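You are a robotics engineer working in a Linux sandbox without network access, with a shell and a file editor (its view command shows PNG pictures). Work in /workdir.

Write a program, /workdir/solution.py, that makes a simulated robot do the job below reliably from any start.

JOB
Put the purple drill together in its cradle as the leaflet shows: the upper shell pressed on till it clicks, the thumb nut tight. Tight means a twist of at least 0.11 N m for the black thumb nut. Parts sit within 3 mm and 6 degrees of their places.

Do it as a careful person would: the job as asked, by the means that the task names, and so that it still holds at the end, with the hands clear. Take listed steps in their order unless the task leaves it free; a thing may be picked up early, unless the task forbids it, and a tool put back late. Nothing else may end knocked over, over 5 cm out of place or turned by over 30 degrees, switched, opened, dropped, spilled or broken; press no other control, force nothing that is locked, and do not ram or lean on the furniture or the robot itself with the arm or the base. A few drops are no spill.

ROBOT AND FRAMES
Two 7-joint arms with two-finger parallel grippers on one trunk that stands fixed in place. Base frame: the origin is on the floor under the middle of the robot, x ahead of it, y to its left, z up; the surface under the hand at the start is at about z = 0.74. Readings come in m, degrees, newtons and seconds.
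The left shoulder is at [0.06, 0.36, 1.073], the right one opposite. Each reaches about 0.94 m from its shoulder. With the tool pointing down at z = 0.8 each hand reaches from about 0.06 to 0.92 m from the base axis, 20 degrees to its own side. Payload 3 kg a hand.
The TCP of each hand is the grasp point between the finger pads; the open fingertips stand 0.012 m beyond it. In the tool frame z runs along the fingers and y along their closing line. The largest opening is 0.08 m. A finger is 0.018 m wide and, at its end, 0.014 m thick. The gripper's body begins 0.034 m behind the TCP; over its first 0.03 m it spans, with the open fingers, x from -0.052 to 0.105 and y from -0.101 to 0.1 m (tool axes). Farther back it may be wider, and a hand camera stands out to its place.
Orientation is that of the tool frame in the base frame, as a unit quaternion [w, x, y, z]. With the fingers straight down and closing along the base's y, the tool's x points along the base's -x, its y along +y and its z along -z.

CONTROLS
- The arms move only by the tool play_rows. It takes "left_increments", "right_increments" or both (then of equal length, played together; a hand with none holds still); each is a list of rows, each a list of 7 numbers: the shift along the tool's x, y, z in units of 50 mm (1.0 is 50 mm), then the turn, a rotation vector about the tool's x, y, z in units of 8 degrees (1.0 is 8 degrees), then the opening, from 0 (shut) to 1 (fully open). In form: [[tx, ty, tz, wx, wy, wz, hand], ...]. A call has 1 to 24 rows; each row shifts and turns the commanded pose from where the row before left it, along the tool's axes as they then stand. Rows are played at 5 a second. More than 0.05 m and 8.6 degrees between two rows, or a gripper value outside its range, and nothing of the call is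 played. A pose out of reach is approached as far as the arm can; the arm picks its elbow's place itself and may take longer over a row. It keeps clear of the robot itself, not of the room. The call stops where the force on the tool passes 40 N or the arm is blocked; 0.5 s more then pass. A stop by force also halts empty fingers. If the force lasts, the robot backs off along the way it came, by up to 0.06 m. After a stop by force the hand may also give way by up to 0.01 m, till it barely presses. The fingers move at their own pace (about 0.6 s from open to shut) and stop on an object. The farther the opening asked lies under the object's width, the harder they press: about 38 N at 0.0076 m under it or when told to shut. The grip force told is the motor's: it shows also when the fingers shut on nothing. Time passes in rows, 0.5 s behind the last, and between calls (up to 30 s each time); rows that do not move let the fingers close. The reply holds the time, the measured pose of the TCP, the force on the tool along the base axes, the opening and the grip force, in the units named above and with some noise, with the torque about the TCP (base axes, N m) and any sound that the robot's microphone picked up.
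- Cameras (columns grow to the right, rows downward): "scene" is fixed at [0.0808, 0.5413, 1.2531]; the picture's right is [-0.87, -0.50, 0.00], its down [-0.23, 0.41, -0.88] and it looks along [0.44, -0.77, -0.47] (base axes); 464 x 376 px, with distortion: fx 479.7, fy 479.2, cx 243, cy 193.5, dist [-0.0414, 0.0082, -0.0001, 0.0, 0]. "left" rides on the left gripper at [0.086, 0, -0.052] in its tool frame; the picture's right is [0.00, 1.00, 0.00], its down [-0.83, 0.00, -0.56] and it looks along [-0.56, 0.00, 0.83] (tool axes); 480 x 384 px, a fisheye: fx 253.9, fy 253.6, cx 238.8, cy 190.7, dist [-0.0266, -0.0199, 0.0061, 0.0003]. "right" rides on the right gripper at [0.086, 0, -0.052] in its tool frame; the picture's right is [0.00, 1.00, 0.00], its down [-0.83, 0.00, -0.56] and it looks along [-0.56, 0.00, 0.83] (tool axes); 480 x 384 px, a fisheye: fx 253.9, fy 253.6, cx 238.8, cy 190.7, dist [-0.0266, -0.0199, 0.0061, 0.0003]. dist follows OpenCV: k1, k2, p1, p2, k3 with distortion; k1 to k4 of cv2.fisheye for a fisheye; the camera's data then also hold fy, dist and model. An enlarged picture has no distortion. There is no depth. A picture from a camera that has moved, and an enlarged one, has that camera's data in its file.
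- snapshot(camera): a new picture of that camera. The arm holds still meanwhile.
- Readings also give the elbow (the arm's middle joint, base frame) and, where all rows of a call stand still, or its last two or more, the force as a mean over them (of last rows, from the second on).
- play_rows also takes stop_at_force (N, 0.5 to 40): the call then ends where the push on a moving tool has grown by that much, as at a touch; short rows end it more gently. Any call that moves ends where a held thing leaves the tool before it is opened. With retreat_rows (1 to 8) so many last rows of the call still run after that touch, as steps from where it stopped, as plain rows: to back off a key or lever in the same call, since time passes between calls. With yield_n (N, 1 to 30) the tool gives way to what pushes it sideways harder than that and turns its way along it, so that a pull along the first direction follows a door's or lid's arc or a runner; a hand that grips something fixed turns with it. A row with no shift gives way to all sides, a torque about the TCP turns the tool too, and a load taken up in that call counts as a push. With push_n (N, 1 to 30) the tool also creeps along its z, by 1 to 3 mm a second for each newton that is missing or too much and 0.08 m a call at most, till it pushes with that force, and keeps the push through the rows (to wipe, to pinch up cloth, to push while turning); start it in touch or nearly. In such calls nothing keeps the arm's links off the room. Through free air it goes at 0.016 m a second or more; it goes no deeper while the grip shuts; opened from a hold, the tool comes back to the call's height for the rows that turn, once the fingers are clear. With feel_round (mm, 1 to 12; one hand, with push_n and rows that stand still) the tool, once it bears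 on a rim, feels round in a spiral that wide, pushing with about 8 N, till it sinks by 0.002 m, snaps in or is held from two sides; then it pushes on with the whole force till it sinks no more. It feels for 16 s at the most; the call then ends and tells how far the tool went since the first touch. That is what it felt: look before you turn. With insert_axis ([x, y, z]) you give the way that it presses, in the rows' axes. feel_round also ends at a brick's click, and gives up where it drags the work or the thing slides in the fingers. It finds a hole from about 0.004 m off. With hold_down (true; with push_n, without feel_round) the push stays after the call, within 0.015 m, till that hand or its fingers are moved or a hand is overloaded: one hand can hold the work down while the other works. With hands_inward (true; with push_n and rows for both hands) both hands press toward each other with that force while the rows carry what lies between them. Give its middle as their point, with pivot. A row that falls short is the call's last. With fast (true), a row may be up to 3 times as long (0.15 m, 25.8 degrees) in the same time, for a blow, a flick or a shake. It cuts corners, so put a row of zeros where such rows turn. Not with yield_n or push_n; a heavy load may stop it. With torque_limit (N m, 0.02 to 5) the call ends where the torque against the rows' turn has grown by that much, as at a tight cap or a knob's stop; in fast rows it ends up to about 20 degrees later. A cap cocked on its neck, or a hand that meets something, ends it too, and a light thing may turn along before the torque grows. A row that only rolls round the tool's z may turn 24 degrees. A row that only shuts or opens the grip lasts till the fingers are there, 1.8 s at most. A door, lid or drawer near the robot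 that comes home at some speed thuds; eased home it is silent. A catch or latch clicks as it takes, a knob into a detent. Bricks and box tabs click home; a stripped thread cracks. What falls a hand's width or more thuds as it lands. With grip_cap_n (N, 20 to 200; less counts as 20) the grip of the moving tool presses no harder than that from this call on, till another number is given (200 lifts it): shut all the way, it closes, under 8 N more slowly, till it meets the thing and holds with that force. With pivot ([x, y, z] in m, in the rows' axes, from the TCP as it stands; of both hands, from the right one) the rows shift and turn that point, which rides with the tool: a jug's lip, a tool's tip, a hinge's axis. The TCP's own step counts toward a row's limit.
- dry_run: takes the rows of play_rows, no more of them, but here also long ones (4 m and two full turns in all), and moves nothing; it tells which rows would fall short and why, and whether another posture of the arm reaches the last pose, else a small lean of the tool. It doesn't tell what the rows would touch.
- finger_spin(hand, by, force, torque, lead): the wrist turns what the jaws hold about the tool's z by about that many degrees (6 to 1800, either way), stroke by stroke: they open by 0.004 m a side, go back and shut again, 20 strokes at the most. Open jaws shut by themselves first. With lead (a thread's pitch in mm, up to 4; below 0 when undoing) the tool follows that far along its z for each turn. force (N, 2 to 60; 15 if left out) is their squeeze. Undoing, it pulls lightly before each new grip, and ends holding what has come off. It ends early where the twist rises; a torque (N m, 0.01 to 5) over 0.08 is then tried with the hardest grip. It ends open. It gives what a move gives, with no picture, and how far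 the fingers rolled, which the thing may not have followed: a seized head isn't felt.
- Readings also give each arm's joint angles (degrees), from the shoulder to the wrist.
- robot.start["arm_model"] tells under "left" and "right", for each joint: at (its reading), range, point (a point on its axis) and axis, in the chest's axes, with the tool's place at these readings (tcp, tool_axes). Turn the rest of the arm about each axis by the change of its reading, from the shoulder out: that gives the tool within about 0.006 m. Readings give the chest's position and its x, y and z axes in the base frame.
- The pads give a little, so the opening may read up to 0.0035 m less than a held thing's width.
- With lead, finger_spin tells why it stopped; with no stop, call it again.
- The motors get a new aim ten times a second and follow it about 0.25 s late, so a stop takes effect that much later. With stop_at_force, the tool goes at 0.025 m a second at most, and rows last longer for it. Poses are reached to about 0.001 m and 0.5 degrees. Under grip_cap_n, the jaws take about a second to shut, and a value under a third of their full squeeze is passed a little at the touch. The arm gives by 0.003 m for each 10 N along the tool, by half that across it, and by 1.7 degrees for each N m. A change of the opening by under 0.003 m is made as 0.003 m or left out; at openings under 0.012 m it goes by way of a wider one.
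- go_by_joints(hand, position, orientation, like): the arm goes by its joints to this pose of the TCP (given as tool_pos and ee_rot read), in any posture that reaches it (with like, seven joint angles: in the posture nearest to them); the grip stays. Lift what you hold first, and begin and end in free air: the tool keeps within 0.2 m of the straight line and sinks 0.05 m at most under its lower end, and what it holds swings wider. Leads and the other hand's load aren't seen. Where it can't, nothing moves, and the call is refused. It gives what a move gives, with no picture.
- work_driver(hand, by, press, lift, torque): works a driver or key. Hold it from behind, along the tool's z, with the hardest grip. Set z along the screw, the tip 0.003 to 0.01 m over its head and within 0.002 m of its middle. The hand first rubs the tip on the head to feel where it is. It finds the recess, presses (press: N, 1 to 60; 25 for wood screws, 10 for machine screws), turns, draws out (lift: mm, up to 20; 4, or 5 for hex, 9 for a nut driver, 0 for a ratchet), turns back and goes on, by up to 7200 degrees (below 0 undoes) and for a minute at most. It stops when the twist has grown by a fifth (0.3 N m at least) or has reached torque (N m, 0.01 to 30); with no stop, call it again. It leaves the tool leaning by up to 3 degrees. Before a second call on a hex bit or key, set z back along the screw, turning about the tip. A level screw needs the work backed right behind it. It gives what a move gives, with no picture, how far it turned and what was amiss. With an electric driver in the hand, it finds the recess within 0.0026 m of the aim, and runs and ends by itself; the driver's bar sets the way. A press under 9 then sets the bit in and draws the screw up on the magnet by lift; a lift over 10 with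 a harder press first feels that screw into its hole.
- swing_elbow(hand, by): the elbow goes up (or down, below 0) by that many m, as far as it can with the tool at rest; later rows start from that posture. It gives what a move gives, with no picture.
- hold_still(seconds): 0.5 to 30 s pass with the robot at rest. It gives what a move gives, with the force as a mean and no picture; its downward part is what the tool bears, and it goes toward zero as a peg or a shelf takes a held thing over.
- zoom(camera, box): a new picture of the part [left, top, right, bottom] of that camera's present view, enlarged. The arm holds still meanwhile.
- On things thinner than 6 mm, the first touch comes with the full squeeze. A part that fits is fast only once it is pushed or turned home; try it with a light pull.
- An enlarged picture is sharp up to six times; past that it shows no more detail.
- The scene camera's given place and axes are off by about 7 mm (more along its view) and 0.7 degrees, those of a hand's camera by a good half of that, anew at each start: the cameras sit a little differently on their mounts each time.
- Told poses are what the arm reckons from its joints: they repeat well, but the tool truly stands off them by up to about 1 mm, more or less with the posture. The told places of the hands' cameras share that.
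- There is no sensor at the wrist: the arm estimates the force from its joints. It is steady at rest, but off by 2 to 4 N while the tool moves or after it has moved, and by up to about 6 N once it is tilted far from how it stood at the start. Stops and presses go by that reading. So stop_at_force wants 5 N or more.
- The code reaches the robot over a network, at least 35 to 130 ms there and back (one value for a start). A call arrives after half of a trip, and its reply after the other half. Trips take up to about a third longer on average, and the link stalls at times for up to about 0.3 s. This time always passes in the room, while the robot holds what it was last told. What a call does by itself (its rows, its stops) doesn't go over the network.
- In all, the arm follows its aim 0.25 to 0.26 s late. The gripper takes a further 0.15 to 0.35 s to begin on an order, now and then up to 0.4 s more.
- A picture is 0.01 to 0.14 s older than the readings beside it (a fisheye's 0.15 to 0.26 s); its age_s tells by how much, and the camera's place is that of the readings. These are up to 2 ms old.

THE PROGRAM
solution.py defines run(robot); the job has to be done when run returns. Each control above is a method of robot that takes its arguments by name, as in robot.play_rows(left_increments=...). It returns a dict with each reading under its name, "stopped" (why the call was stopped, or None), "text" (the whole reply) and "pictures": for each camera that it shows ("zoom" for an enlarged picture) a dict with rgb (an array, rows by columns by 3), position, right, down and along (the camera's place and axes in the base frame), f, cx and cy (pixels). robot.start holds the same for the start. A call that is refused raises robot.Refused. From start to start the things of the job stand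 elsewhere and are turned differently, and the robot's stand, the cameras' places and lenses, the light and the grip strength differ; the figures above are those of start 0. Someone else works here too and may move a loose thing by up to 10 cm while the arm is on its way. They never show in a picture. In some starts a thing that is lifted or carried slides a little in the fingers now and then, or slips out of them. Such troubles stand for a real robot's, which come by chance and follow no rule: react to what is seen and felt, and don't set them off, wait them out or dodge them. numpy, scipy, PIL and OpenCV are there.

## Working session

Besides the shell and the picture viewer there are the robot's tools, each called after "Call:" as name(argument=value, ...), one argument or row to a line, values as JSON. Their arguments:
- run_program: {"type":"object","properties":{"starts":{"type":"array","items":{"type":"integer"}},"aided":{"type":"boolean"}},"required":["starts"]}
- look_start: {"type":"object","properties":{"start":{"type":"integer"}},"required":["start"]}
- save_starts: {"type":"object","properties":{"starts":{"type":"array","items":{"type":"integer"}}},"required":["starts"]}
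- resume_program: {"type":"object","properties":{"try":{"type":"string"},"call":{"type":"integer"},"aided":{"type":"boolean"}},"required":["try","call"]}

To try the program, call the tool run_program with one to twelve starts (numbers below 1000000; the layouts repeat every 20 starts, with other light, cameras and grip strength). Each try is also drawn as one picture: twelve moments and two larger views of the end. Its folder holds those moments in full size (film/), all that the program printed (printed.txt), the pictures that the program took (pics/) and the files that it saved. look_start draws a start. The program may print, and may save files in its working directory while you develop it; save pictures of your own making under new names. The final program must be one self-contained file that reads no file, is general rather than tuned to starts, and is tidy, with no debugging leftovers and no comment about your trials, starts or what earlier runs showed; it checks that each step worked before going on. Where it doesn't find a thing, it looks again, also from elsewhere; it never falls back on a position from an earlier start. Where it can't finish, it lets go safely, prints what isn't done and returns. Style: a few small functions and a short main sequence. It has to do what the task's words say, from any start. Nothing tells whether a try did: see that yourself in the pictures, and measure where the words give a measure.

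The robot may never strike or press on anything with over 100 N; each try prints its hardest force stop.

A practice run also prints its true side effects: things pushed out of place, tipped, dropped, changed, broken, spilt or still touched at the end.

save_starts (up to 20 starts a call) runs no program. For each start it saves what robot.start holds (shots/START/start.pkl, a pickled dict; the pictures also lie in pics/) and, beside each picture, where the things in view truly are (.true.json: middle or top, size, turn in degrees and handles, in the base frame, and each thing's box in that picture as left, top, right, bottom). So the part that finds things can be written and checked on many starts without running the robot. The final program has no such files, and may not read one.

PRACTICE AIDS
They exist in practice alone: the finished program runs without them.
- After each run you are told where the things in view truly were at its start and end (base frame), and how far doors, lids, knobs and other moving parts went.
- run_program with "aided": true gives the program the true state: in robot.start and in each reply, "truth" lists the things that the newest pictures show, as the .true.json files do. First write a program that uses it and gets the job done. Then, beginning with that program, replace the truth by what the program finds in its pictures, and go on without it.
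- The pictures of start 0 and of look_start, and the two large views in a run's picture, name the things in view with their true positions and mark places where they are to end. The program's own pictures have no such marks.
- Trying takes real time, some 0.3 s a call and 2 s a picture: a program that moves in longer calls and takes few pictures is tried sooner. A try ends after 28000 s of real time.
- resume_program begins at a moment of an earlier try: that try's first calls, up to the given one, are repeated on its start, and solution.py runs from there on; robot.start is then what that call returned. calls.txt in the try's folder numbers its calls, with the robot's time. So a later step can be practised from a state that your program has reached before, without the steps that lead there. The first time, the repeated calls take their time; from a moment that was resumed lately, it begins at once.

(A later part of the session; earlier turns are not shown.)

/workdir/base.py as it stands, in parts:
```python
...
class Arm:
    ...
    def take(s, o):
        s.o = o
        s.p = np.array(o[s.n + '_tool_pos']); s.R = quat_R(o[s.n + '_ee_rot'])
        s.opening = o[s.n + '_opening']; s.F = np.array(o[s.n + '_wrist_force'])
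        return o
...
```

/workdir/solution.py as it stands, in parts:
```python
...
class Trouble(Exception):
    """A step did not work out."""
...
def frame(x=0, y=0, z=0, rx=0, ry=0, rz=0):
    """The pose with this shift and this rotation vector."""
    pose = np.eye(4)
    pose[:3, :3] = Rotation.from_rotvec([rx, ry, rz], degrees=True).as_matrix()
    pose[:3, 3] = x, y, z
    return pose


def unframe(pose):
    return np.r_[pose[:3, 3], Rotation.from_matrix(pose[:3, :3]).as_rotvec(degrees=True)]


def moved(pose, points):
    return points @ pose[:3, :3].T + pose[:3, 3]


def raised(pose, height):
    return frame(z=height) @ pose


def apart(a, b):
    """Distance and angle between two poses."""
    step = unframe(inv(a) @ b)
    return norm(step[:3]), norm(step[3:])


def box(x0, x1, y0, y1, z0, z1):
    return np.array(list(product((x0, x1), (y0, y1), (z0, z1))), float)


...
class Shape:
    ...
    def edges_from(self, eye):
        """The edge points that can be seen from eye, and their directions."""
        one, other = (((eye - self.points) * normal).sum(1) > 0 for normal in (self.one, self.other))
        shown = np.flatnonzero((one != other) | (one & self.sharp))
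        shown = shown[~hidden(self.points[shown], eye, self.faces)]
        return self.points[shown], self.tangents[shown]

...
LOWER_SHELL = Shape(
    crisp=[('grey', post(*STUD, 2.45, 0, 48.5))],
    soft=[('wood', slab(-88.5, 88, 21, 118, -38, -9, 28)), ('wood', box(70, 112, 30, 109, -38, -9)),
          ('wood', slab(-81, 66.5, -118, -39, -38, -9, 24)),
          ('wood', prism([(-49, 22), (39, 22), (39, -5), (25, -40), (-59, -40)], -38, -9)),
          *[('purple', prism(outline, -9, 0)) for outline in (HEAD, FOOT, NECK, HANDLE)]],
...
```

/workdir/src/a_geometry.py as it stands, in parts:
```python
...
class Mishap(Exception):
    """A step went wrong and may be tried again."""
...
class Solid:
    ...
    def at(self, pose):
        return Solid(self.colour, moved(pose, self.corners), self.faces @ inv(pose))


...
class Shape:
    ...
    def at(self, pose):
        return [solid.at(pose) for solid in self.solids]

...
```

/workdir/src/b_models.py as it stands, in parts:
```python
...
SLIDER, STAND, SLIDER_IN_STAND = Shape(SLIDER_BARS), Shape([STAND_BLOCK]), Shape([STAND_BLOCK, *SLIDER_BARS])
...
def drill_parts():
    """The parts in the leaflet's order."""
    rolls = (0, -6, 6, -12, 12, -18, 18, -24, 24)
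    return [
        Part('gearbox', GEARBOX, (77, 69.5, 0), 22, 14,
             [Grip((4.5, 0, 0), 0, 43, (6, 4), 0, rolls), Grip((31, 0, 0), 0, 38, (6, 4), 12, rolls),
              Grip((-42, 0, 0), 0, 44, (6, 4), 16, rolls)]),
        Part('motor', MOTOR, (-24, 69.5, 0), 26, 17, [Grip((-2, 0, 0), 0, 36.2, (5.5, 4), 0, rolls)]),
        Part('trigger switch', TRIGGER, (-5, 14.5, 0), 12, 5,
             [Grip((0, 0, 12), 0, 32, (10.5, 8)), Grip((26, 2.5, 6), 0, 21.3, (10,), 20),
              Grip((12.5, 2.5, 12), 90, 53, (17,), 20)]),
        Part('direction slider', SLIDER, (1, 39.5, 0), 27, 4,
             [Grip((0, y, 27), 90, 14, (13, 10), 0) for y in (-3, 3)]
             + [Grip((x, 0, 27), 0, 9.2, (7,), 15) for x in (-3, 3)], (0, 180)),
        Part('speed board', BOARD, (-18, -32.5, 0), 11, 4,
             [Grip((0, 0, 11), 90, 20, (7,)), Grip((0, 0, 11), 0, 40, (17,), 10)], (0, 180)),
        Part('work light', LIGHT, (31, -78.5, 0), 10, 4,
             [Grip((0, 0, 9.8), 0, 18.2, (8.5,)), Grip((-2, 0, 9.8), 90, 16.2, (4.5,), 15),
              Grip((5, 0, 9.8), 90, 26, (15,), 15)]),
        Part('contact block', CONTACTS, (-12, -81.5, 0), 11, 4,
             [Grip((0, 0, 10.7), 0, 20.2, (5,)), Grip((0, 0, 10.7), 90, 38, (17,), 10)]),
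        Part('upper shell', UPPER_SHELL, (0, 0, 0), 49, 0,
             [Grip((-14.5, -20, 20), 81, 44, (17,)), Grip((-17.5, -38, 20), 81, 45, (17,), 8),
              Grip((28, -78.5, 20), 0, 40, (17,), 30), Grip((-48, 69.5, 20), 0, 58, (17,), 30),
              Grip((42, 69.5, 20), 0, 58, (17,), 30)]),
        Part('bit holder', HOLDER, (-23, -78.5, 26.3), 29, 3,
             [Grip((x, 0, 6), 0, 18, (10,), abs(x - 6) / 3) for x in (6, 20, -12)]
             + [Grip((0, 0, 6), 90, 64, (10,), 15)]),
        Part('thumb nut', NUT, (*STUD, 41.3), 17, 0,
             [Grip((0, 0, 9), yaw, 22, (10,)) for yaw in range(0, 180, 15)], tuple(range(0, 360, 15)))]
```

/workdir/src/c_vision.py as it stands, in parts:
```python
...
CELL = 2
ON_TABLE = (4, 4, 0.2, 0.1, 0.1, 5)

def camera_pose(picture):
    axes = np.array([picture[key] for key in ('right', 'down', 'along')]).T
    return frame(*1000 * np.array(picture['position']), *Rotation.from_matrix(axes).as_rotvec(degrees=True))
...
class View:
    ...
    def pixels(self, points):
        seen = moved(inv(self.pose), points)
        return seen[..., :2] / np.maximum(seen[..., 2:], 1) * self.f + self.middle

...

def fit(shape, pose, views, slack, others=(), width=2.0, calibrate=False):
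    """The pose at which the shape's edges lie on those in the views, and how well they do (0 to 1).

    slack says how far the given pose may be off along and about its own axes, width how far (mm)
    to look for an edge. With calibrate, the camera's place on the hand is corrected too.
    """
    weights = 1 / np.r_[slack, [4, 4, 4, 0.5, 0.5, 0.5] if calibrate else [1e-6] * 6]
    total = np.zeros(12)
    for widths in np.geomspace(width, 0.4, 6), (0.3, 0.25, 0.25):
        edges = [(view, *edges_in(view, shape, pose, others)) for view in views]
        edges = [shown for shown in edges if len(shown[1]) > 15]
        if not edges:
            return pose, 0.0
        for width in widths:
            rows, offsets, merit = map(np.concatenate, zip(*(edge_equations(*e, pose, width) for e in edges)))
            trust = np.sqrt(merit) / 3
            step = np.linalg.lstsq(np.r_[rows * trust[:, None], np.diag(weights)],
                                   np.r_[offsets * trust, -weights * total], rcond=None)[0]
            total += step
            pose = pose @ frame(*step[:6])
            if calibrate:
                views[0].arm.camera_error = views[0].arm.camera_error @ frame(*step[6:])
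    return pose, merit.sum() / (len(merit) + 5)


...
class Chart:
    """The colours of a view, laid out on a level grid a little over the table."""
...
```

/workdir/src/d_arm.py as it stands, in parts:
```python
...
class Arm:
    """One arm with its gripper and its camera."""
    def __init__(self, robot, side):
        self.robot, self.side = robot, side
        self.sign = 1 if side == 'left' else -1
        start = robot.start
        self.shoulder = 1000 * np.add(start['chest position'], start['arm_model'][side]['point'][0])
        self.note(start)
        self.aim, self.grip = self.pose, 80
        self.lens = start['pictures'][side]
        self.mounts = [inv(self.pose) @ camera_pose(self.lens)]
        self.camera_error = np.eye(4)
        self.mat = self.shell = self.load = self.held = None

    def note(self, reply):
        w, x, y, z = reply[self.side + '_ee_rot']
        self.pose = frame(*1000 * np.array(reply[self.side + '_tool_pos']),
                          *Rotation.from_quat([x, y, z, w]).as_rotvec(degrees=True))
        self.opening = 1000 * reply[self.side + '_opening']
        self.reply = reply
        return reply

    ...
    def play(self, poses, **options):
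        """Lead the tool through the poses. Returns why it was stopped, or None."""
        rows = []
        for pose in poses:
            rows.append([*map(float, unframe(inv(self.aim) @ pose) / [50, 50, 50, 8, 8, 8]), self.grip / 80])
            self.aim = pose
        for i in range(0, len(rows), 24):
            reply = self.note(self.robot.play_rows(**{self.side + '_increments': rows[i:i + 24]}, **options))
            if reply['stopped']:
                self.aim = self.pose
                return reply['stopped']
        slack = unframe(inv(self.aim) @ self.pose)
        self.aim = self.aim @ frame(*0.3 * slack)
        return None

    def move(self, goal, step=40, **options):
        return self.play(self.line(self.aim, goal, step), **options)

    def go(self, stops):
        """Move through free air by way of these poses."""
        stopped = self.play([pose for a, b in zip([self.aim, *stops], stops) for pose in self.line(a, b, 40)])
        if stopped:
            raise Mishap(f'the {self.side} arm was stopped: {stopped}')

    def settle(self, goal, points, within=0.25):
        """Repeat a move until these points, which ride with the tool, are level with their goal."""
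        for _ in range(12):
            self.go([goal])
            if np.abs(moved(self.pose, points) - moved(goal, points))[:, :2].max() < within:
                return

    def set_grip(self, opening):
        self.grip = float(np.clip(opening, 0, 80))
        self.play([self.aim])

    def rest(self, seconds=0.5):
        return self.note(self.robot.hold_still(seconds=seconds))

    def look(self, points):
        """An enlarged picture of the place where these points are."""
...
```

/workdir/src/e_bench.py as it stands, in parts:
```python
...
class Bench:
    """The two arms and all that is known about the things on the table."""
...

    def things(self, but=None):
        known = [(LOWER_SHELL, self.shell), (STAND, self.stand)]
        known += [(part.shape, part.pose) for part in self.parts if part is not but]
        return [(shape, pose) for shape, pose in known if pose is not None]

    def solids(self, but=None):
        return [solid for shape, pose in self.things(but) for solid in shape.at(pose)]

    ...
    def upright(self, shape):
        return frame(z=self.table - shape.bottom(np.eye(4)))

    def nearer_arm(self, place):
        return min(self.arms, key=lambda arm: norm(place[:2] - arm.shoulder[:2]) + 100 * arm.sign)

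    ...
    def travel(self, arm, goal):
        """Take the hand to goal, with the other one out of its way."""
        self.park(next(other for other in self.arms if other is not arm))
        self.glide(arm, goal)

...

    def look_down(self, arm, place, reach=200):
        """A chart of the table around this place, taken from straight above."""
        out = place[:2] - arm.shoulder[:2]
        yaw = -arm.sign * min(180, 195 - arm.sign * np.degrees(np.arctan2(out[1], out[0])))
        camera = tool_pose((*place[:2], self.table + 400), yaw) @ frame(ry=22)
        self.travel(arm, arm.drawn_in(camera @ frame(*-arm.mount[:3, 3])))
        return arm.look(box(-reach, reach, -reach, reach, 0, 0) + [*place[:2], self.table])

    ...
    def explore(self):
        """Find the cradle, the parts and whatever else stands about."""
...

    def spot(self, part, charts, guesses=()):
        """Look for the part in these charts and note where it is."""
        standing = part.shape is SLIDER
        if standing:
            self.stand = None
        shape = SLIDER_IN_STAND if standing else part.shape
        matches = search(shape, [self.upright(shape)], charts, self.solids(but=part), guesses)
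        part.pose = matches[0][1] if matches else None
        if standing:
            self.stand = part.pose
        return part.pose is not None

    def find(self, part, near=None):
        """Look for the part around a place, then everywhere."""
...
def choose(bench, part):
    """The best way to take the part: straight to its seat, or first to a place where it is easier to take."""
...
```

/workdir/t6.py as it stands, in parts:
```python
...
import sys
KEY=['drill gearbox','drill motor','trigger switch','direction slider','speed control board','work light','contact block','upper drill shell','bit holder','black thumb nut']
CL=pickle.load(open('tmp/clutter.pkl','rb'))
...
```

```bash
cd /workdir && cat > src/f_job.py <<'E'


# ---------------------------------------------------------------- taking a part

def outline(part, pose, margin=6):
    """The corners of a box round the part."""
    corners = moved(pose, part.shape.corners)
    return box(*np.c_[corners.min(0) - margin, corners.max(0) + margin].ravel())


def locate(bench, part):
    """Measure the part from close above, and search for it if it is no longer there."""
    for _ in range(4):
        if part.pose is None:
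            bench.find(part)
        was = part.pose
        view = bench.look_down(bench.nearer_arm(was[:3, 3]), was[:3, 3], part.shape.length / 2 + 35, 240)
        if not bench.spot(part, [Chart(view, bench.table)], [was, was @ frame(rz=180)]):
            bench.find(part, near=was[:3, 3])
        elif apart(was, part.pose)[0] < 15:
            return
    raise Trouble(f'the {part.name} could not be measured')


def take(bench, part, plan):
    """Grip the part as planned, measure how it sits in the fingers, and lift it."""
    arm, was = plan.arm, part.pose
    arm.grip = min(80, plan.opening)
    bench.travel(arm, was @ plan.grip @ frame(z=-45))
    seen = bench.spot(part, [Chart(arm.look(outline(part, was, 12)), bench.table)], [was], anywhere=False)
    if not seen or apart(was, part.pose)[0] > 5:
        part.pose = was
        raise Mishap(f'the {part.name} is not where it was')
    tool = part.pose @ plan.grip
    arm.settle(tool @ frame(z=-30), np.zeros((1, 3)), 0.4)
    if arm.move(tool, step=5, stop_at_force=9):
        raise Mishap(f'the fingers met something on their way to the {part.name}')
    arm.settle(tool, np.zeros((1, 3)), 0.4)
    arm.set_grip(0)
    view = arm.look(outline(part, part.pose))
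    if abs(arm.opening + 1 - plan.width) > 3:
        arm.set_grip(plan.opening)
        raise Mishap(f'the fingers did not close on the {part.name}')
    others = bench.solids(but=part)
    part.pose = fit(part.shape, view.tool @ inv(plan.grip), [view], (1.5, 1.5, 0.3, 0.3, 0.3, 2), others, 1.2)[0]
    arm.load, arm.held = part, inv(view.tool) @ part.pose
    arm.seemed = inv(view.tool) @ fit(part.shape, part.pose, [view], IN_HAND, others, 0.5)[0]
    arm.go([raised(arm.aim, 45)])
    check_hold(arm, plan)


def check_hold(arm, plan):
    if abs(arm.opening + 1 - plan.width) > 3:
        raise Mishap(f'the {arm.load.name} slipped out of the fingers')


def measure_hold(bench, arm, plan):
    """See whether the load has slid in the fingers, and allow for it."""
    part = arm.load
    view = arm.look(outline(part, arm.pose @ arm.held, 10))
    check_hold(arm, plan)
    pose, merit = fit(part.shape, view.tool @ arm.seemed, [view], IN_HAND, bench.solids(but=part), 1.5)
    seems = inv(view.tool) @ pose
    distance, angle = apart(arm.seemed, seems)
    if distance > 1 or angle > 2:
        arm.held, arm.seemed = seems @ inv(arm.seemed) @ arm.held, seems


def let_go(arm, plan):
    """Open the fingers a little and draw them back."""
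    arm.set_grip(plan.release)
    arm.rest()
    arm.load = None
    arm.go([arm.aim @ frame(z=-20), raised(arm.aim @ frame(z=-20), 30)])


def set_down(bench, part, plan):
    arm = plan.arm
    bench.travel(arm, raised(plan.goal, 40) @ inv(arm.held))
    measure_hold(bench, arm, plan)
    arm.go([raised(plan.goal, 10) @ inv(arm.held)])
    arm.move(raised(plan.goal, 0.3) @ inv(arm.held), step=3, stop_at_force=8)
    part.pose = plan.goal
    let_go(arm, plan)


# ---------------------------------------------------------------- seating a part

def sight_seat(bench, arm, plan):
    """The part's goal, corrected by what the camera sees of the lower shell from here."""
    part = arm.load
    view = arm.look(box(-60, 60, -60, 60, 0, 0) + plan.goal[:3, 3])
    others = [*bench.solids(but=part, shell=False), *part.shape.at(view.tool @ arm.held)]
    shell = fit(LOWER_SHELL, arm.shell, [view], (0.7, 0.7, 0.3, 0.05, 0.05, 0.2), others, 0.8)[0]
    return shell @ inv(arm.shell) @ plan.goal


def height_over(arm, goal):
    return (arm.pose @ arm.held)[2, 3] - goal[2, 3]


def lower(arm, part, goal, lift):
    """Lower the load into its seat, and feel for the way in where it meets a rim."""
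    arm.settle(raised(goal, part.entry + 2) @ inv(arm.held), moved(arm.held, part.shape.corners))
    for _ in range(4):
        arm.move(raised(goal, lift) @ inv(arm.held) , step=2, stop_at_force=7)
        if height_over(arm, goal) < lift + 1.2:
            return
        down = [float(v) for v in -arm.aim[2, :3]]
        arm.play([arm.aim] * 3, push_n=8, feel_round=3, insert_axis=down)
        arm.aim = arm.pose
        if height_over(arm, goal) < lift + 1.2:
            return
    raise Mishap(f'the {part.name} did not go in')


def put_in(bench, part, plan):
    arm = plan.arm
    bench.travel(arm, raised(plan.goal, part.entry + 12) @ inv(arm.held))
    measure_hold(bench, arm, plan)
    goal = sight_seat(bench, arm, plan)
    lower(arm, part, goal, plan.lift)
    part.pose = plan.goal
    let_go(arm, plan)
    view = arm.look(outline(part, goal, 12))
    part.pose = fit(part.shape, goal, [view], (1, 1, 3, 3, 3, 2), bench.solids(but=part), 1.5)[0]


def place(bench, part):
    for _ in range(8):
        try:
            locate(bench, part)
            plan = choose(bench, part)
            take(bench, part, plan)
            if plan.seats:
                put_in(bench, part, plan)
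                return
            set_down(bench, part, plan)
        except Mishap as mishap:
            print(mishap)
            raise Trouble('stop')
    raise Trouble(f'the {part.name} could not be put in')


def run(robot):
    bench = Bench(robot)
    try:
        bench.explore()
        for part in bench.parts[:7]:
            place(bench, part)
    except Trouble as trouble:
        print('Not done:', trouble)
E
python - <<'E'
def sub(f,a,b):
    s=open(f).read(); assert s.count(a)==1,(f,a,s.count(a)); open(f,'w').write(s.replace(a,b))
f='/workdir/src/e_bench.py'
sub(f,'''    def things(self, but=None):
        known = [(LOWER_SHELL, self.shell), (STAND, self.stand)]''','''    def things(self, but=None, shell=True):
        known = [(LOWER_SHELL, self.shell if shell else None), (STAND, self.stand)]''')
sub(f,'''    def solids(self, but=None):
        return [solid for shape, pose in self.things(but) for solid in shape.at(pose)]''','''    def solids(self, but=None, shell=True):
        return [solid for shape, pose in self.things(but, shell) for solid in shape.at(pose)]''')
sub(f,'reach=200):','reach=200, height=400):')
sub(f,'self.table + 400), yaw)','self.table + height), yaw)')
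sub(f,'''charts, guesses=()):
        """Look for the part in these charts and note where it is."""''','''charts, guesses=(), anywhere=True):
        """Look for the part in these charts and note where it is."""
        was = part.pose''')
sub(f,'''[self.upright(shape)], charts, self.solids(but=part), guesses)
        part.pose = matches[0][1] if matches else None
''','''[self.upright(shape)] * anywhere, charts, self.solids(but=part), guesses)
        part.pose = matches[0][1] if matches else None
        if matches and was is not None:
            part.pose = min((part.pose @ frame(rz=turn) for turn in part.turns), key=lambda pose: apart(was, pose)[1])
''')
sub('/workdir/src/c_vision.py','ON_TABLE = (4, 4, 0.2, 0.1, 0.1, 5)\n','ON_TABLE = (4, 4, 0.2, 0.1, 0.1, 5)\nIN_HAND = (2, 2, 2, 3, 3, 3)\n\n')
sub('/workdir/src/d_arm.py','self.load = self.held = None','self.load = self.held = self.seemed = None')
E
cat > src/z_dev.py <<'E'


# ======== development wrapper (not part of the final program)
import time as _t, pickle as _pk, functools as _ft, traceback as _tb
_L=open('log.txt','w'); _S=dict(n=0,truth={},depth=0,bench=None,t0=_t.time(),k=0)
np.set_printoptions(precision=1,suppress=True,linewidth=200)
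def _log(*a): print('  '*_S['depth']+' '.join(str(x) for x in a),file=_L,flush=True)
_KEY={'gearbox':('drill gearbox',(0,0,0)),'motor':('drill motor',(0,0,0)),'trigger switch':('trigger switch',(14,0,0)),'direction slider':('direction slider',(0,0,0)),'speed board':('speed control board',(0,0,0)),'work light':('work light',(5,0,0)),'contact block':('contact block',(0,-7.5,0)),'upper shell':('upper drill shell',(0,0,14.5)),'bit holder':('bit holder',(0,0,0)),'thumb nut':('black thumb nut',(0,0,0))}
def _p(pose): return None if pose is None else unframe(pose)
def _tr(part,pose):
    k,o=_KEY[part.name]; t=_S['truth'].get(k)
    if t is None or pose is None: return ''
    return f"err {moved(pose,np.array(o,float))-1000*np.array(t['centre'])} yaw {(np.degrees(np.arctan2(pose[1,0],pose[0,0]))-t['yaw']+180)%360-180:.1f} tilt {t['tilt']}"
class _Rb:
    def __init__(s,r): s.r=r; s.start=r.start; s.Refused=r.Refused
    def __getattr__(s,name):
        f=getattr(s.r,name)
        def g(**k):
            _S['n']+=1; rep=f(**k)
            if rep.get('truth'):
                tr=rep['truth']; tr=tr['things'] if isinstance(tr,dict) else tr
                _S['truth'].update({t['name']:t for t in tr})
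            o={a:b for a,b in k.items() if 'increments' not in a and a not in('seconds','camera','box')}
            extra=[l for l in rep['text'].split('\n') if any(w in l.lower() for w in('sound','click','thud','heard','crack'))]
            if rep['stopped'] or (o and name!='dry_run') or extra:
                sd='left' if 'left_increments' in k or k.get('hand')=='left' else 'right'
                _log(f"#{_S['n']}",name,o,'STOP:',rep['stopped'],'F',rep.get(sd+'_wrist_force'),'pos',rep.get(sd+'_tool_pos'),'op',rep.get(sd+'_opening'),extra)
                if 'feel_round' in k or name=='finger_spin' or extra: _log('    TEXT',rep['text'][:700].replace('\n',' | '))
            return rep
        return g
def _wrap(name,after=None,owner=None):
    f=getattr(owner,name) if owner else globals()[name]
    def g(*a,**k):
        if not after: _log(f"#{_S['n']} [{_t.time()-_S['t0']:.0f}s]",name,*[x.name for x in a if isinstance(x,Part)]); _S['depth']+=1
        try: r=f(*a,**k)
        except (Mishap,Trouble) as e:
            if not after: _log('!!',type(e).__name__,e)
            raise
        finally:
            if not after: _S['depth']-=1
        if after: after(r,*a,**k)
        return r
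    setattr(owner,name,g) if owner else globals().__setitem__(name,g)
def _overlay(view,shape,poses):
    im=np.clip(view.image,0,255).astype(np.uint8)[:,:,::-1].copy()
    for p,c in zip(poses,[(255,255,0),(0,0,255)]):
        P,_=shape.edges_from(moved(inv(p),view.pose[:3,3]))
        for u in np.round(view.pixels(moved(p,P))).astype(int):
            if (u>=0).all() and u[0]<im.shape[1] and u[1]<im.shape[0]: im[u[1],u[0]]=c
    return im
def _fit(r,shape,pose,views,slack,*a,**k):
    if slack is ON_TABLE or _S.get('quiet'): return
    nm=[n for n,v in globals().items() if v is shape][0]; _S['k']+=1
    _log(f"#{_S['n']} fit{_S['k']}",nm,'moved',unframe(inv(pose)@r[0]),f'merit {r[1]:.2f}')
    cv2.imwrite(f"fit{_S['k']:03d}.jpg",_overlay(views[-1],shape,[r[0]]),[1,92])
def _search(r,shape,*a,**k):
    nm=[n for n,v in globals().items() if v is shape][0]
    _log(f"#{_S['n']} search",nm,[(round(float(m),2),_p(p)[[0,1,5]]) for m,p in r[:3]])
def _desc(p):
    z=p.grip[:3,:3].T@[0,0,-1]
    return f'{p.arm.side} cost {p.cost:.0f} pitch {np.degrees(np.arcsin(z[0])):.0f} roll {np.degrees(np.arcsin(z[1])):.0f} w {p.width} open {p.opening} lift {p.lift} seats {p.seats} goal {_p(p.goal)}'
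def _quiet(name,owner):
    f=getattr(owner,name)
    def g(*a,**k):
        _S['quiet']=True
        try: return f(*a,**k)
        finally: _S['quiet']=False
    setattr(owner,name,g)
_wrap('fit',_fit); _wrap('search',_search); _quiet('calibrate',Bench)
_wrap('spot',lambda r,b,part,*a,**k:_log('spot',part.name,_p(part.pose),_tr(part,part.pose)),Bench)
_wrap('calibrate',lambda r,b,arm:_log('cal',arm.side,np.round(unframe(arm.camera_error),2).tolist(),np.round(unframe(arm.shell),2).tolist()),Bench)
_wrap('choose',lambda r,*a,**k:_log('plan',_desc(r)))
_wrap('settle',lambda r,arm,goal,*a,**k:_log(f"#{_S['n']} settle",unframe(inv(goal)@arm.pose)),Arm)
_wrap('take',lambda r,b,part,plan:_log('held vs plan',unframe(plan.grip@plan.arm.held),'opening',plan.arm.opening))
_wrap('put_in',lambda r,b,part,plan:_log('seated?',unframe(inv(plan.goal)@part.pose),_tr(part,plan.goal)))
_wrap('lower',lambda r,arm,part,goal,lift,*a:_log('lowered',unframe(inv(goal)@arm.pose@arm.held),'lift',lift))
for _n in 'place locate take put_in set_down measure_hold let_go'.split(): _wrap(_n)
_wrap('find',None,Bench)
def _save(r,b,*a):
    st=dict(n=_S['n'],b={k:v for k,v in vars(b).items() if k not in('robot','arms','parts')},parts=[{k:v for k,v in vars(p).items() if k not in ('shape','grips','seat','entry','drop','turns','name')} for p in b.parts],
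            arms=[{k:v for k,v in vars(a).items() if k not in('robot','reply','load')} for a in b.arms])
    _pk.dump(st,open(f"state{_S['n']:04d}.pkl",'wb')); _log('CHECKPOINT',_S['n'])
_wrap('place',_save); _wrap('explore',_save,Bench)
def _restore(robot,path):
    st=_pk.load(open(path,'rb')); b=Bench.__new__(Bench); vars(b).update(st['b']); b.robot=robot; b.parts=drill_parts(); b.arms=[]
    for p,v in zip(b.parts,st['parts']): vars(p).update(v)
    for v in st['arms']:
        a=Arm.__new__(Arm); vars(a).update(v); a.robot=robot; a.load=None; b.arms.append(a)
    _S['n']=st['n']; return b
_run=run
def run(robot):
    try: (globals().get('_resume') or _run)(_Rb(robot))
    except Exception: _log(_tb.format_exc()); print(_tb.format_exc()[-600:])
    _log('END',_S['n'],f"{_t.time()-_S['t0']:.0f}s")
E
cat > mk <<'E'
#!/bin/bash
cd /workdir; cat src/[a-f]_*.py src/z_dev.py $1 > solution.py; python -c "import ast;ast.parse(open('solution.py').read())"
E
chmod +x mk; ./mk
```

```text
(no output)
```

Call:
run_program(
  starts=[2],
  aided=true,
)

```text
start 2: the program ran to its end; ended at 357 s after 195 calls; force stops 0; side effects: cd motor is still touched; picture: runs/011_start2/film.png
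truly, at the start (base frame, m): drill motor middle [0.656, -0.266, 0.758], turned 100.0 degrees; drill gearbox middle [0.738, -0.334, 0.762], turned 84.0 degrees; trigger switch middle [0.626, -0.175, 0.752], turned 104.0 degrees; speed control board middle [0.617, -0.411, 0.751], turned 101.0 degrees; contact block middle [0.423, 0.02, 0.751], turned -128.0 degrees; work light middle [0.462, -0.339, 0.75], turned 165.0 degrees; direction slider middle [0.501, -0.124, 0.769], turned -95.0 degrees; bit holder middle [0.538, -0.219, 0.746], turned -9.0 degrees; upper drill shell middle [0.471, 0.232, 0.755], turned 117.0 degrees; black thumb nut middle [0.494, -0.29, 0.749], turned -60.0 degrees; battery cell middle [0.592, 0.393, 0.766], turned 90.0 degrees; battery cell middle [0.538, 0.393, 0.766], turned 90.0 degrees; lower drill shell middle [0.621, -0.003, 0.79], turned -90.0 degrees; slider stand middle [0.501, -0.124, 0.752], turned -95.0 degrees; battery cell middle [0.592, 0.447, 0.766], turned 90.0 degrees; cell stand middle [0.565, 0.42, 0.748], turned -90.0 degrees
truly, at the end (base frame, m): drill motor middle [0.695, -0.012, 0.819], turned -98.0 degrees; drill gearbox middle [0.69, -0.079, 0.779], turned -90.0 degrees; trigger switch middle [0.626, -0.175, 0.752], turned 104.0 degrees; speed control board middle [0.617, -0.411, 0.751], turned 101.0 degrees; contact block middle [0.423, 0.02, 0.751], turned -128.0 degrees; work light middle [0.462, -0.339, 0.75], turned 165.0 degrees; direction slider middle [0.501, -0.124, 0.769], turned -95.0 degrees; bit holder middle [0.538, -0.219, 0.746], turned -9.0 degrees; upper drill shell middle [0.471, 0.232, 0.755], turned 117.0 degrees; black thumb nut middle [0.494, -0.29, 0.749], turned -60.0 degrees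; lower drill shell middle [0.621, -0.002, 0.79], turned -90.0 degrees; purple drill leaflet middle [0.909, 0.039, 0.873], turned -91.0 degrees; slider stand middle [0.501, -0.124, 0.752], turned -95.0 degrees; battery cell middle [0.538, 0.447, 0.766], turned 90.0 degrees; battery cell middle [0.538, 0.393, 0.766], turned 90.0 degrees; cell stand middle [0.565, 0.42, 0.748], turned -90.0 degrees
the motor did not go in
Not done: stop
```

```bash
cd /workdir; cat runs/011_start2/log.txt | cut -c1-900; tail -5 runs/011_start2/calls.txt | cut -c1-300
```

```text
#33 search LOWER_SHELL [(0.53, array([618.2,  -3. , -89.9])), (0.51, array([617. ,  -3. , -89.9])), (0.45, array([618.1,  -3.5, -90. ]))]
cal left [1.77, 0.18, -1.26, -0.39, 0.21, -0.5] [620.68, -2.85, 779.27, 0.1, -0.07, -90.18]
cal right [-0.8, -1.64, -2.37, 0.17, 0.02, 0.06] [620.82, -2.44, 778.65, 0.11, -0.04, -89.99]
#95 search UPPER_SHELL [(0.51, array([472.6, 230.8, 118.3])), (0.45, array([472.3, 230.5, 118.5]))]
spot upper shell [472.6 230.8 740.6   0.   -0.  118.3] err [ 1.6 -1.3  0.1] yaw 1.3 tilt 0
#95 search GEARBOX [(0.43, array([ 739.2, -334.2,   84.5])), (0.42, array([ 739.2, -332.7,   84.2]))]
spot gearbox [ 739.2 -334.2  762.8   -0.     0.    84.5] err [ 1.2 -0.2  0.8] yaw 0.5 tilt 0
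#95 search MOTOR [(0.38, array([ 655.8, -265.7,   99.6])), (0.36, array([ 656.9, -265.4,   98.6]))]
spot motor [ 655.8 -265.7  758.8    0.    -0.    99.6] err [-0.2  0.3  0.8] yaw -0.4 tilt 0
#95 search HOLDER [(0.62, array([ 538.3, -218.9,   -8.7])), (0.49, array([ 538.3, -218.9,  171.2])), (0.48, array([ 538.6, -218.5,   -9.8]))]
spot bit holder [ 538.3 -218.9  746.5    0.    -0.    -8.7] err [0.3 0.1 0.5] yaw 0.3 tilt 0
#95 search SLIDER_IN_STAND [(0.56, array([ 501.9, -123.6,  -94.9])), (0.56, array([ 501.9, -123.6,   85.2])), (0.46, array([ 501.7, -123.3,  -94.6]))]
spot direction slider [ 501.9 -123.6  769.6    0.     0.   -94.9] err [0.9 0.4 0.6] yaw 0.1 tilt 0
#95 search TRIGGER [(0.6, array([ 629.3, -188.4,  103.9])), (0.48, array([ 629.6, -188.3,  103.6])), (0.33, array([ 629.6, -188.1,  104.4]))]
spot trigger switch [ 629.3 -188.4  752.5   -0.    -0.   103.9] err [-0.1  0.2  0.5] yaw -0.1 tilt 0
#95 search BOARD [(0.49, array([ 617.1, -410.4,  -77.8])), (0.49, array([ 617.1, -410.5,  102.5]))]
spot speed board [ 617.1 -410.4  751.4   -0.    -0.   -77.8] err [0.1 0.6 0.4] yaw -178.8 tilt 0
#95 search CONTACTS [(0.55, array([ 428.9,   14.8, -128.9])), (0.55, array([ 428.9,   14.8, -128.9])), (0.55, array([ 428.9,   14.8, -128.9]))]
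spot contact block [ 428.9   14.8  751.4   -0.     0.  -128.9] err [ 0.  -0.5  0.4] yaw -0.9 tilt 0
#95 search LIGHT [(0.65, array([ 467.2, -339.9,  166.3])), (0.65, array([ 467.2, -339.9,  166.3])), (0.51, array([ 467.5, -339.5,  166.9]))]
spot work light [ 467.2 -339.9  750.2    0.    -0.   166.3] err [0.3 0.3 0.2] yaw 1.3 tilt 0
#95 search NUT [(0.63, array([ 494.3, -290.1,   39.9])), (0.63, array([ 494.3, -290.1,  111.9])), (0.62, array([ 494.3, -290.1,  176.1]))]
spot thumb nut [ 494.3 -290.1  749.6   -0.     0.    39.9] err [ 0.3 -0.1  0.6] yaw 99.9 tilt 0
CHECKPOINT 95
#95 [123s] place gearbox
  #95 [123s] locate gearbox
    #100 search GEARBOX [(0.39, array([ 739.1, -333.3,   84.2])), (0.39, array([ 739.2, -333.3,   84.1]))]
    spot gearbox [ 739.1 -333.3  762.6   -0.     0.    84.2] err [1.1 0.7 0.6] yaw 0.2 tilt 0
  plan right cost 5 pitch 0 roll 0 w 43 open 55 lift 0 seats True goal [690.3 -79.4 778.7   0.1  -0.  -90. ]
  #100 [140s] take gearbox
    #105 search GEARBOX [(0.36, array([ 738.9, -332.3,   84.4]))]
    spot gearbox [ 738.9 -332.3  762.3    0.    -0.    84.4] err [0.9 1.7 0.3] yaw 0.4 tilt 0
    #115 settle [ 0.   0.1  0.2 -0.  -0.2 -0.1]
    #116 play_rows {'stop_at_force': 9} STOP: None F [-0.6, 1.6, -1.2] pos [0.7397, -0.3276, 0.7683] op 0.055 []
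    #117 settle [-0.1  0.3 -0.1  0.   0.1  0.2]
    #120 fit1 GEARBOX moved [ 0.5  0.3 -0.4 -0.  -0.1 -0.2] merit 0.55
    #120 fit2 GEARBOX moved [-1.4  0.1 -0.7 -0.   0.4  0.1] merit 0.60
    held vs plan [ 0.5  0.3 -0.4 -0.  -0.1 -0.2] opening 43.6
  #121 [157s] put_in gearbox
    #125 [163s] measure_hold
      #127 fit3 GEARBOX moved [ 0.4 -0.2 -0.1  0.1 -0.5 -0.3] merit 0.58
    #129 fit4 LOWER_SHELL moved [-0.  -0.1  0.1 -0.   0.   0. ] merit 0.81
    #141 settle [ 0.3 -0.6 -0.5  0.1  0.  -0.3]
    #142 play_rows {'stop_at_force': 7} STOP: stopped in row 5 (right hand): the force on the tool changed by as much as was asked; the commanded pose now lies on the row's line, as far along as the tool got F [-0.7, -1.0, -4.8] pos [0.6901, -0.0835, 0.8059] op 0.0436 []
    #143 play_rows {'push_n': 8, 'feel_round': 3, 'insert_axis': [0.012720913089097785, 0.001486340371945563, 0.9999179812176989]} STOP: stopped in row 3 (right hand): it sank and bears again, or is held from two sides; the commanded pose is now the measured one F [-0.1, -0.5, -5.1] pos [0.6899, -0.0864, 0.798] op 0.0436 []
        TEXT clock: 225.4 | left_tool_pos: [0.3308, 0.4499, 1.0716] | left_ee_rot: [-0.001, 0.707, 0.707, 0.001] | left_wrist_force: [-0.4, 0.7, 0.5] | left_mean force: [1.18, 1.04, 0.21] | left_ft_torque: [-0.19, -0.1, -0.06] | left_opening: 0.08 | left_finger_force: 0.1 | left_joint angles: [42.0, -75.9, -46.2, 157.0, -44.6, 92.3, -64.4] | left_elbow: [-0.1178, 0.6, 1.205] | right_tool_pos: [0.6899, -0.0864, 0.798] | right_ee_rot: [-0.015, 0.711, -0.703, -0.015] | right_wrist_force: [-0.1, -0.5, -5.1] | right_mean force: [-2.17, -1.62, 2.64] | right_ft_torque: [-0.41, -0.11, 0.08] | right_opening: 0.0436 | right_finger_force: 44.1 | right_joint angles: [155.5, -71.3, -116.9, 89.5, -67.6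, 62.8, -35.5] | right_elbow: [0.3739, -0.4218, 1.13
    #144 play_rows {'stop_at_force': 7} STOP: None F [-1.9, -3.9, -2.4] pos [0.691, -0.0858, 0.7864] op 0.0436 []
    #145 play_rows {'push_n': 8, 'feel_round': 3, 'insert_axis': [0.002328589633307441, 0.002955197053771562, 0.999992922215299]} STOP: stopped in row 3 (right hand): it sank and bears again, or is held from two sides; the commanded pose is now the measured one F [-1.9, -1.4, -4.1] pos [0.6901, -0.0871, 0.786] op 0.0436 []
        TEXT clock: 233.9 | left_tool_pos: [0.3308, 0.4498, 1.0716] | left_ee_rot: [-0.001, 0.707, 0.707, 0.001] | left_wrist_force: [0.0, 0.4, 0.8] | left_mean force: [-0.82, 1.5, -0.34] | left_ft_torque: [-0.13, -0.06, 0.05] | left_opening: 0.08 | left_finger_force: 0.1 | left_joint angles: [42.0, -75.9, -46.2, 157.0, -44.6, 92.2, -64.4] | left_elbow: [-0.118, 0.6001, 1.206] | right_tool_pos: [0.6901, -0.0871, 0.786] | right_ee_rot: [0.002, -0.699, 0.715, 0.002] | right_wrist_force: [-1.9, -1.4, -4.1] | right_mean force: [-3.44, -2.13, 3.17] | right_ft_torque: [-0.16, -0.23, 0.17] | right_opening: 0.0436 | right_finger_force: 43.5 | right_joint angles: [157.1, -71.8, -118.2, 88.4, -68.6, 63.6, -32.8] | right_elbow: [0.3762, -0.4141, 1.13
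    lowered [ 3.6  0.3  0.8 -0.1  0.2 -1.5] lift 0
    #145 [188s] let_go
    #150 fit5 GEARBOX moved [ 0.5  0.  -0.8  0.2  0.6 -0.2] merit 0.62
    seated? [ 0.4 -0.1 -0.7  0.2  0.6 -0.2] err [ 0.3  0.6 -0.3] yaw 0.0 tilt 0
CHECKPOINT 150
#150 [191s] place motor
  #150 [191s] locate motor
    #154 search MOTOR [(0.37, array([ 656.4, -265.8,   99.6])), (0.37, array([ 656.4, -265.8,   99.6]))]
    spot motor [ 656.4 -265.8  758.7    0.    -0.    99.6] err [0.4 0.2 0.7] yaw -0.4 tilt 0
  plan right cost 13 pitch 0 roll 0 w 36.2 open 48.2 lift 7 seats True goal [690.3  21.6 778.8   0.1  -0.  -90. ]
  #154 [195s] take motor
    #159 search MOTOR [(0.27, array([ 655.9, -265.3,   99.5]))]
    spot motor [ 655.9 -265.3  758.4    0.    -0.    99.5] err [-0.1  0.7  0.4] yaw -0.5 tilt 0
    #162 settle [ 0.2 -0.2  0.5  0.  -0.2  0.3]
    #163 play_rows {'stop_at_force': 9} STOP: None F [-1.8, -1.1, -2.3] pos [0.6565, -0.2667, 0.7644] op 0.0484 []
    #164 settle [ 0.3  0.4  0.3 -0.1 -0.3 -0.1]
    #167 fit6 MOTOR moved [-1.   0.2 -0.7  0.   0.  -0.1] merit 0.59
    #167 fit7 MOTOR moved [-0.3  0.  -0.3  0.1  0.   0. ] merit 0.61
    held vs plan [-1.   0.2 -0.7  0.   0.  -0.1] opening 35.2
  #168 [206s] put_in motor
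    #171 [212s] measure_hold
      #173 fit8 MOTOR moved [-0.1  0.  -0.   0.2  0.2 -0. ] merit 0.63
    #175 fit9 LOWER_SHELL moved [ 0.   0.6 -0.2 -0.   0.  -0.1] merit 0.74
    #187 settle [ 20.6  -0.4 -12.    0.2  -0.4   7.2]
    #188 play_rows {'stop_at_force': 7} STOP: stopped in row 4 (right hand): the force on the tool changed by as much as was asked; the commanded pose now lies on the row's line, as far along as the tool got F [-2.2, 0.7, -0.5] pos [0.6916, 0.0011, 0.8256] op 0.0352 []
    #189 play_rows {'push_n': 8, 'feel_round': 3, 'insert_axis': [0.0028236292340681596, -0.00017810276529548635, 0.9999959976906676]} STOP: None F [-0.7, 0.8, 7.5] pos [0.6931, -0.0039, 0.8256] op 0.0352 []
        TEXT clock: 302.1 | left_tool_pos: [0.3306, 0.4498, 1.0717] | left_ee_rot: [-0.001, 0.707, 0.707, 0.001] | left_wrist_force: [1.3, 0.3, 0.3] | left_mean force: [-0.47, 1.02, -0.18] | left_ft_torque: [0.1, 0.07, 0.01] | left_opening: 0.08 | left_finger_force: 0.0 | left_joint angles: [41.8, -75.7, -46.1, 157.0, -44.5, 92.0, -64.6] | left_elbow: [-0.1182, 0.5989, 1.2068] | right_tool_pos: [0.6931, -0.0039, 0.8256] | right_ee_rot: [0.006, -0.641, 0.768, -0.002] | right_wrist_force: [-0.7, 0.8, 7.5] | right_mean force: [-1.52, -0.3, 5.36] | right_ft_torque: [-0.24, -0.56, 0.19] | right_opening: 0.0352 | right_finger_force: 44.7 | right_joint angles: [163.0, -92.7, -92.5, 77.2, -92.5, 86.5, -19.3] | right_elbow: [0.386, -0.3728, 1.0549]
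    #190 play_rows {'stop_at_force': 7} STOP: stopped in row 4 (right hand): the force on the tool changed by as much as was asked; the commanded pose now lies on the row's line, as far along as the tool got F [-1.4, -0.9, 0.7] pos [0.6929, -0.0037, 0.8254] op 0.0352 []
    #191 play_rows {'push_n': 8, 'feel_round': 3, 'insert_axis': [0.006448124677069391, 0.010877462644950656, 0.9999200480511212]} STOP: None F [-1.1, 1.0, 4.6] pos [0.6932, -0.0073, 0.8254] op 0.0352 []
        TEXT clock: 320.4 | left_tool_pos: [0.3306, 0.4499, 1.0716] | left_ee_rot: [-0.001, 0.707, 0.707, 0.001] | left_wrist_force: [1.1, 1.2, -0.4] | left_mean force: [-0.18, 1.69, 0.1] | left_ft_torque: [-0.07, 0.08, -0.01] | left_opening: 0.08 | left_finger_force: 0.1 | left_joint angles: [41.7, -75.6, -46.1, 157.0, -44.4, 92.0, -64.6] | left_elbow: [-0.118, 0.5988, 1.2072] | right_tool_pos: [0.6932, -0.0073, 0.8254] | right_ee_rot: [0.005, -0.652, 0.758, 0.0] | right_wrist_force: [-1.1, 1.0, 4.6] | right_mean force: [-1.07, 0.6, 5.0] | right_ft_torque: [-0.31, -0.34, 0.14] | right_opening: 0.0352 | right_finger_force: 43.9 | right_joint angles: [162.8, -88.6, -96.9, 77.6, -87.4, 83.0, -21.2] | right_elbow: [0.386, -0.375, 1.071] | right
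    #192 play_rows {'stop_at_force': 7} STOP: stopped in row 3 (right hand): the force on the tool changed by as much as was asked; the commanded pose now lies on the row's line, as far along as the tool got F [-1.7, 0.1, -0.3] pos [0.6932, -0.0077, 0.8255] op 0.0352 []
    #193 play_rows {'push_n': 8, 'feel_round': 3, 'insert_axis': [0.007521429071524044, 0.006591252337944607, 0.9999499904981947]} STOP: None F [1.8, 0.5, 4.4] pos [0.6931, -0.0113, 0.8254] op 0.0352 []
        TEXT clock: 338.6 | left_tool_pos: [0.3307, 0.4499, 1.0716] | left_ee_rot: [-0.001, 0.707, 0.707, 0.001] | left_wrist_force: [-0.9, 1.1, -0.3] | left_mean force: [-0.35, 0.69, -0.1] | left_ft_torque: [-0.08, -0.09, -0.03] | left_opening: 0.08 | left_finger_force: 0.1 | left_joint angles: [41.6, -75.5, -46.0, 157.1, -44.4, 91.9, -64.7] | left_elbow: [-0.1189, 0.5979, 1.2079] | right_tool_pos: [0.6931, -0.0113, 0.8254] | right_ee_rot: [0.007, -0.657, 0.753, 0.0] | right_wrist_force: [1.8, 0.5, 4.4] | right_mean force: [-1.21, 0.45, 4.96] | right_ft_torque: [-0.15, -0.25, 0.0] | right_opening: 0.0352 | right_finger_force: 44.3 | right_joint angles: [162.6, -84.9, -101.0, 78.5, -83.0, 79.6, -22.2] | right_elbow: [0.3859, -0.377, 1.0859
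    #194 play_rows {'stop_at_force': 7} STOP: stopped in row 3 (right hand): the force on the tool changed by as much as was asked; the commanded pose now lies on the row's line, as far along as the tool got F [-1.7, 1.4, 0.4] pos [0.692, -0.0113, 0.8255] op 0.0352 []
    #195 play_rows {'push_n': 8, 'feel_round': 3, 'insert_axis': [0.002990791720144866, 0.002654927409326458, 0.9999920032306948]} STOP: None F [-3.3, 2.8, 5.5] pos [0.695, -0.0117, 0.8256] op 0.0352 []
        TEXT clock: 356.7 | left_tool_pos: [0.3305, 0.45, 1.0716] | left_ee_rot: [-0.001, 0.707, 0.707, 0.001] | left_wrist_force: [0.1, 0.8, -1.1] | left_mean force: [-0.17, 1.16, -0.19] | left_ft_torque: [-0.21, -0.03, -0.02] | left_opening: 0.08 | left_finger_force: 0.2 | left_joint angles: [41.5, -75.4, -46.0, 157.1, -44.3, 91.8, -64.8] | left_elbow: [-0.1189, 0.598, 1.2079] | right_tool_pos: [0.695, -0.0117, 0.8256] | right_ee_rot: [0.004, -0.659, 0.752, 0.003] | right_wrist_force: [-3.3, 2.8, 5.5] | right_mean force: [-0.87, 0.09, 5.32] | right_ft_torque: [-0.35, -0.49, 0.06] | right_opening: 0.0352 | right_finger_force: 43.4 | right_joint angles: [163.2, -83.9, -102.2, 77.5, -81.0, 79.0, -23.1] | right_elbow: [0.386, -0.3739, 1.089]
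    !! Mishap the motor did not go in
  !! Trouble stop
END 195 315s
191 320.4 s play_rows
192 321.6 s play_rows
193 338.6 s play_rows
194 339.8 s play_rows
195 356.7 s play_rows
```

```bash
cd /workdir && python - <<'E'
import pickle,json
s=pickle.load(open('shots/2/start.pkl','rb'))
for k in('right','left'):
    for a,b in s['arm_model'][k].items(): print(k,a,b)
print([k for k in s]); print(s['right_joint angles'],s['left_joint angles'])
E
grep -n "settle\|fit9" runs/011_start2/log.txt | tail -3; sed -n 170,190p runs/011_start2/calls.txt
```

```text
right at [2.71, 0.03, -1.12, 120.32, 0.02, 59.68, 1.55]
right range [[-164.0, 164.0], [-99.0, 99.0], [-164.0, 164.0], [6.0, 174.0], [-164.0, 164.0], [-33.0, 179.0], [-209.0, 119.0]]
right point [[0.06, -0.36, 0.0], [0.06, -0.36, 0.0], [0.0602, -0.36, 0.316], [0.1426, -0.3577, 0.316], [0.5155, -0.3474, 0.1931], [0.5155, -0.3474, 0.1931], [0.6035, -0.3449, 0.0861]]
right axis [[0.0, 0.0, 1.0], [-0.0472, 0.9989, 0.0], [0.0005, 0.0, 1.0], [-0.0277, 0.9996, 0.0], [0.8626, 0.0239, -0.5053], [-0.0276, 0.9996, 0.0002], [-0.0005, 0.0002, -1.0]]
right slides [False, False, False, False, False, False, False]
right tcp [0.6034, -0.3449, -0.0139]
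right tool_axes [[-1.0, -0.0005, 0.0005], [-0.0005, 1.0, 0.0002], [-0.0005, 0.0002, -1.0]]
left at [10.0, -3.78, 5.66, 120.13, 0.43, 63.55, 15.47]
left range [[-164.0, 164.0], [-99.0, 99.0], [-164.0, 164.0], [6.0, 174.0], [-164.0, 164.0], [-33.0, 179.0], [-209.0, 119.0]]
left point [[0.06, 0.36, 0.0], [0.06, 0.36, 0.0], [0.0395, 0.3636, 0.3153], [0.1187, 0.3414, 0.3207], [0.4855, 0.2393, 0.2241], [0.4855, 0.2393, 0.2241], [0.5704, 0.2158, 0.1173]]
left axis [[0.0, 0.0, -1.0], [0.1737, 0.9848, 0.0], [0.065, -0.0115, -0.9978], [0.2698, 0.9629, 0.0065], [-0.8636, 0.2389, 0.444], [0.2665, 0.9638, -0.0002], [-0.0014, 0.0006, 1.0]]
left slides [False, False, False, False, False, False, False]
left tcp [0.5706, 0.2157, 0.0173]
left tool_axes [[-1.0, -0.0001, -0.0014], [-0.0001, 1.0, -0.0006], [0.0014, -0.0006, -1.0]]
['stopped', 'text', 'clock', 'left_tool_pos', 'left_ee_rot', 'left_wrist_force', 'left_ft_torque', 'left_opening', 'left_finger_force', 'left_joint angles', 'left_elbow', 'right_tool_pos', 'right_ee_rot', 'right_wrist_force', 'right_ft_torque', 'right_opening', 'right_finger_force', 'right_joint angles', 'right_elbow', 'chest position', 'chest axes', 'pictures', 'arm_model']
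[2.7, 0.0, -1.1, 120.3, 0.0, 59.7, 1.6] [10.0, -3.8, 5.7, 120.1, 0.4, 63.6, 15.5]
65:    #164 settle [ 0.3  0.4  0.3 -0.1 -0.3 -0.1]
72:    #175 fit9 LOWER_SHELL moved [ 0.   0.6 -0.2 -0.   0.  -0.1] merit 0.74
73:    #187 settle [ 20.6  -0.4 -12.    0.2  -0.4   7.2]
170 271.4 s play_rows
171 272.2 s play_rows
172 273.2 s hold_still
173 273.3 s zoom
174 274.4 s hold_still
175 274.4 s zoom
176 275.2 s play_rows
177 276.0 s play_rows
178 276.8 s play_rows
179 277.5 s play_rows
180 278.3 s play_rows
181 279.1 s play_rows
182 279.8 s play_rows
183 280.6 s play_rows
184 281.4 s play_rows
185 282.2 s play_rows
186 282.9 s play_rows
187 283.7 s play_rows
188 285.0 s play_rows
189 302.1 s play_rows
190 303.5 s play_rows
```

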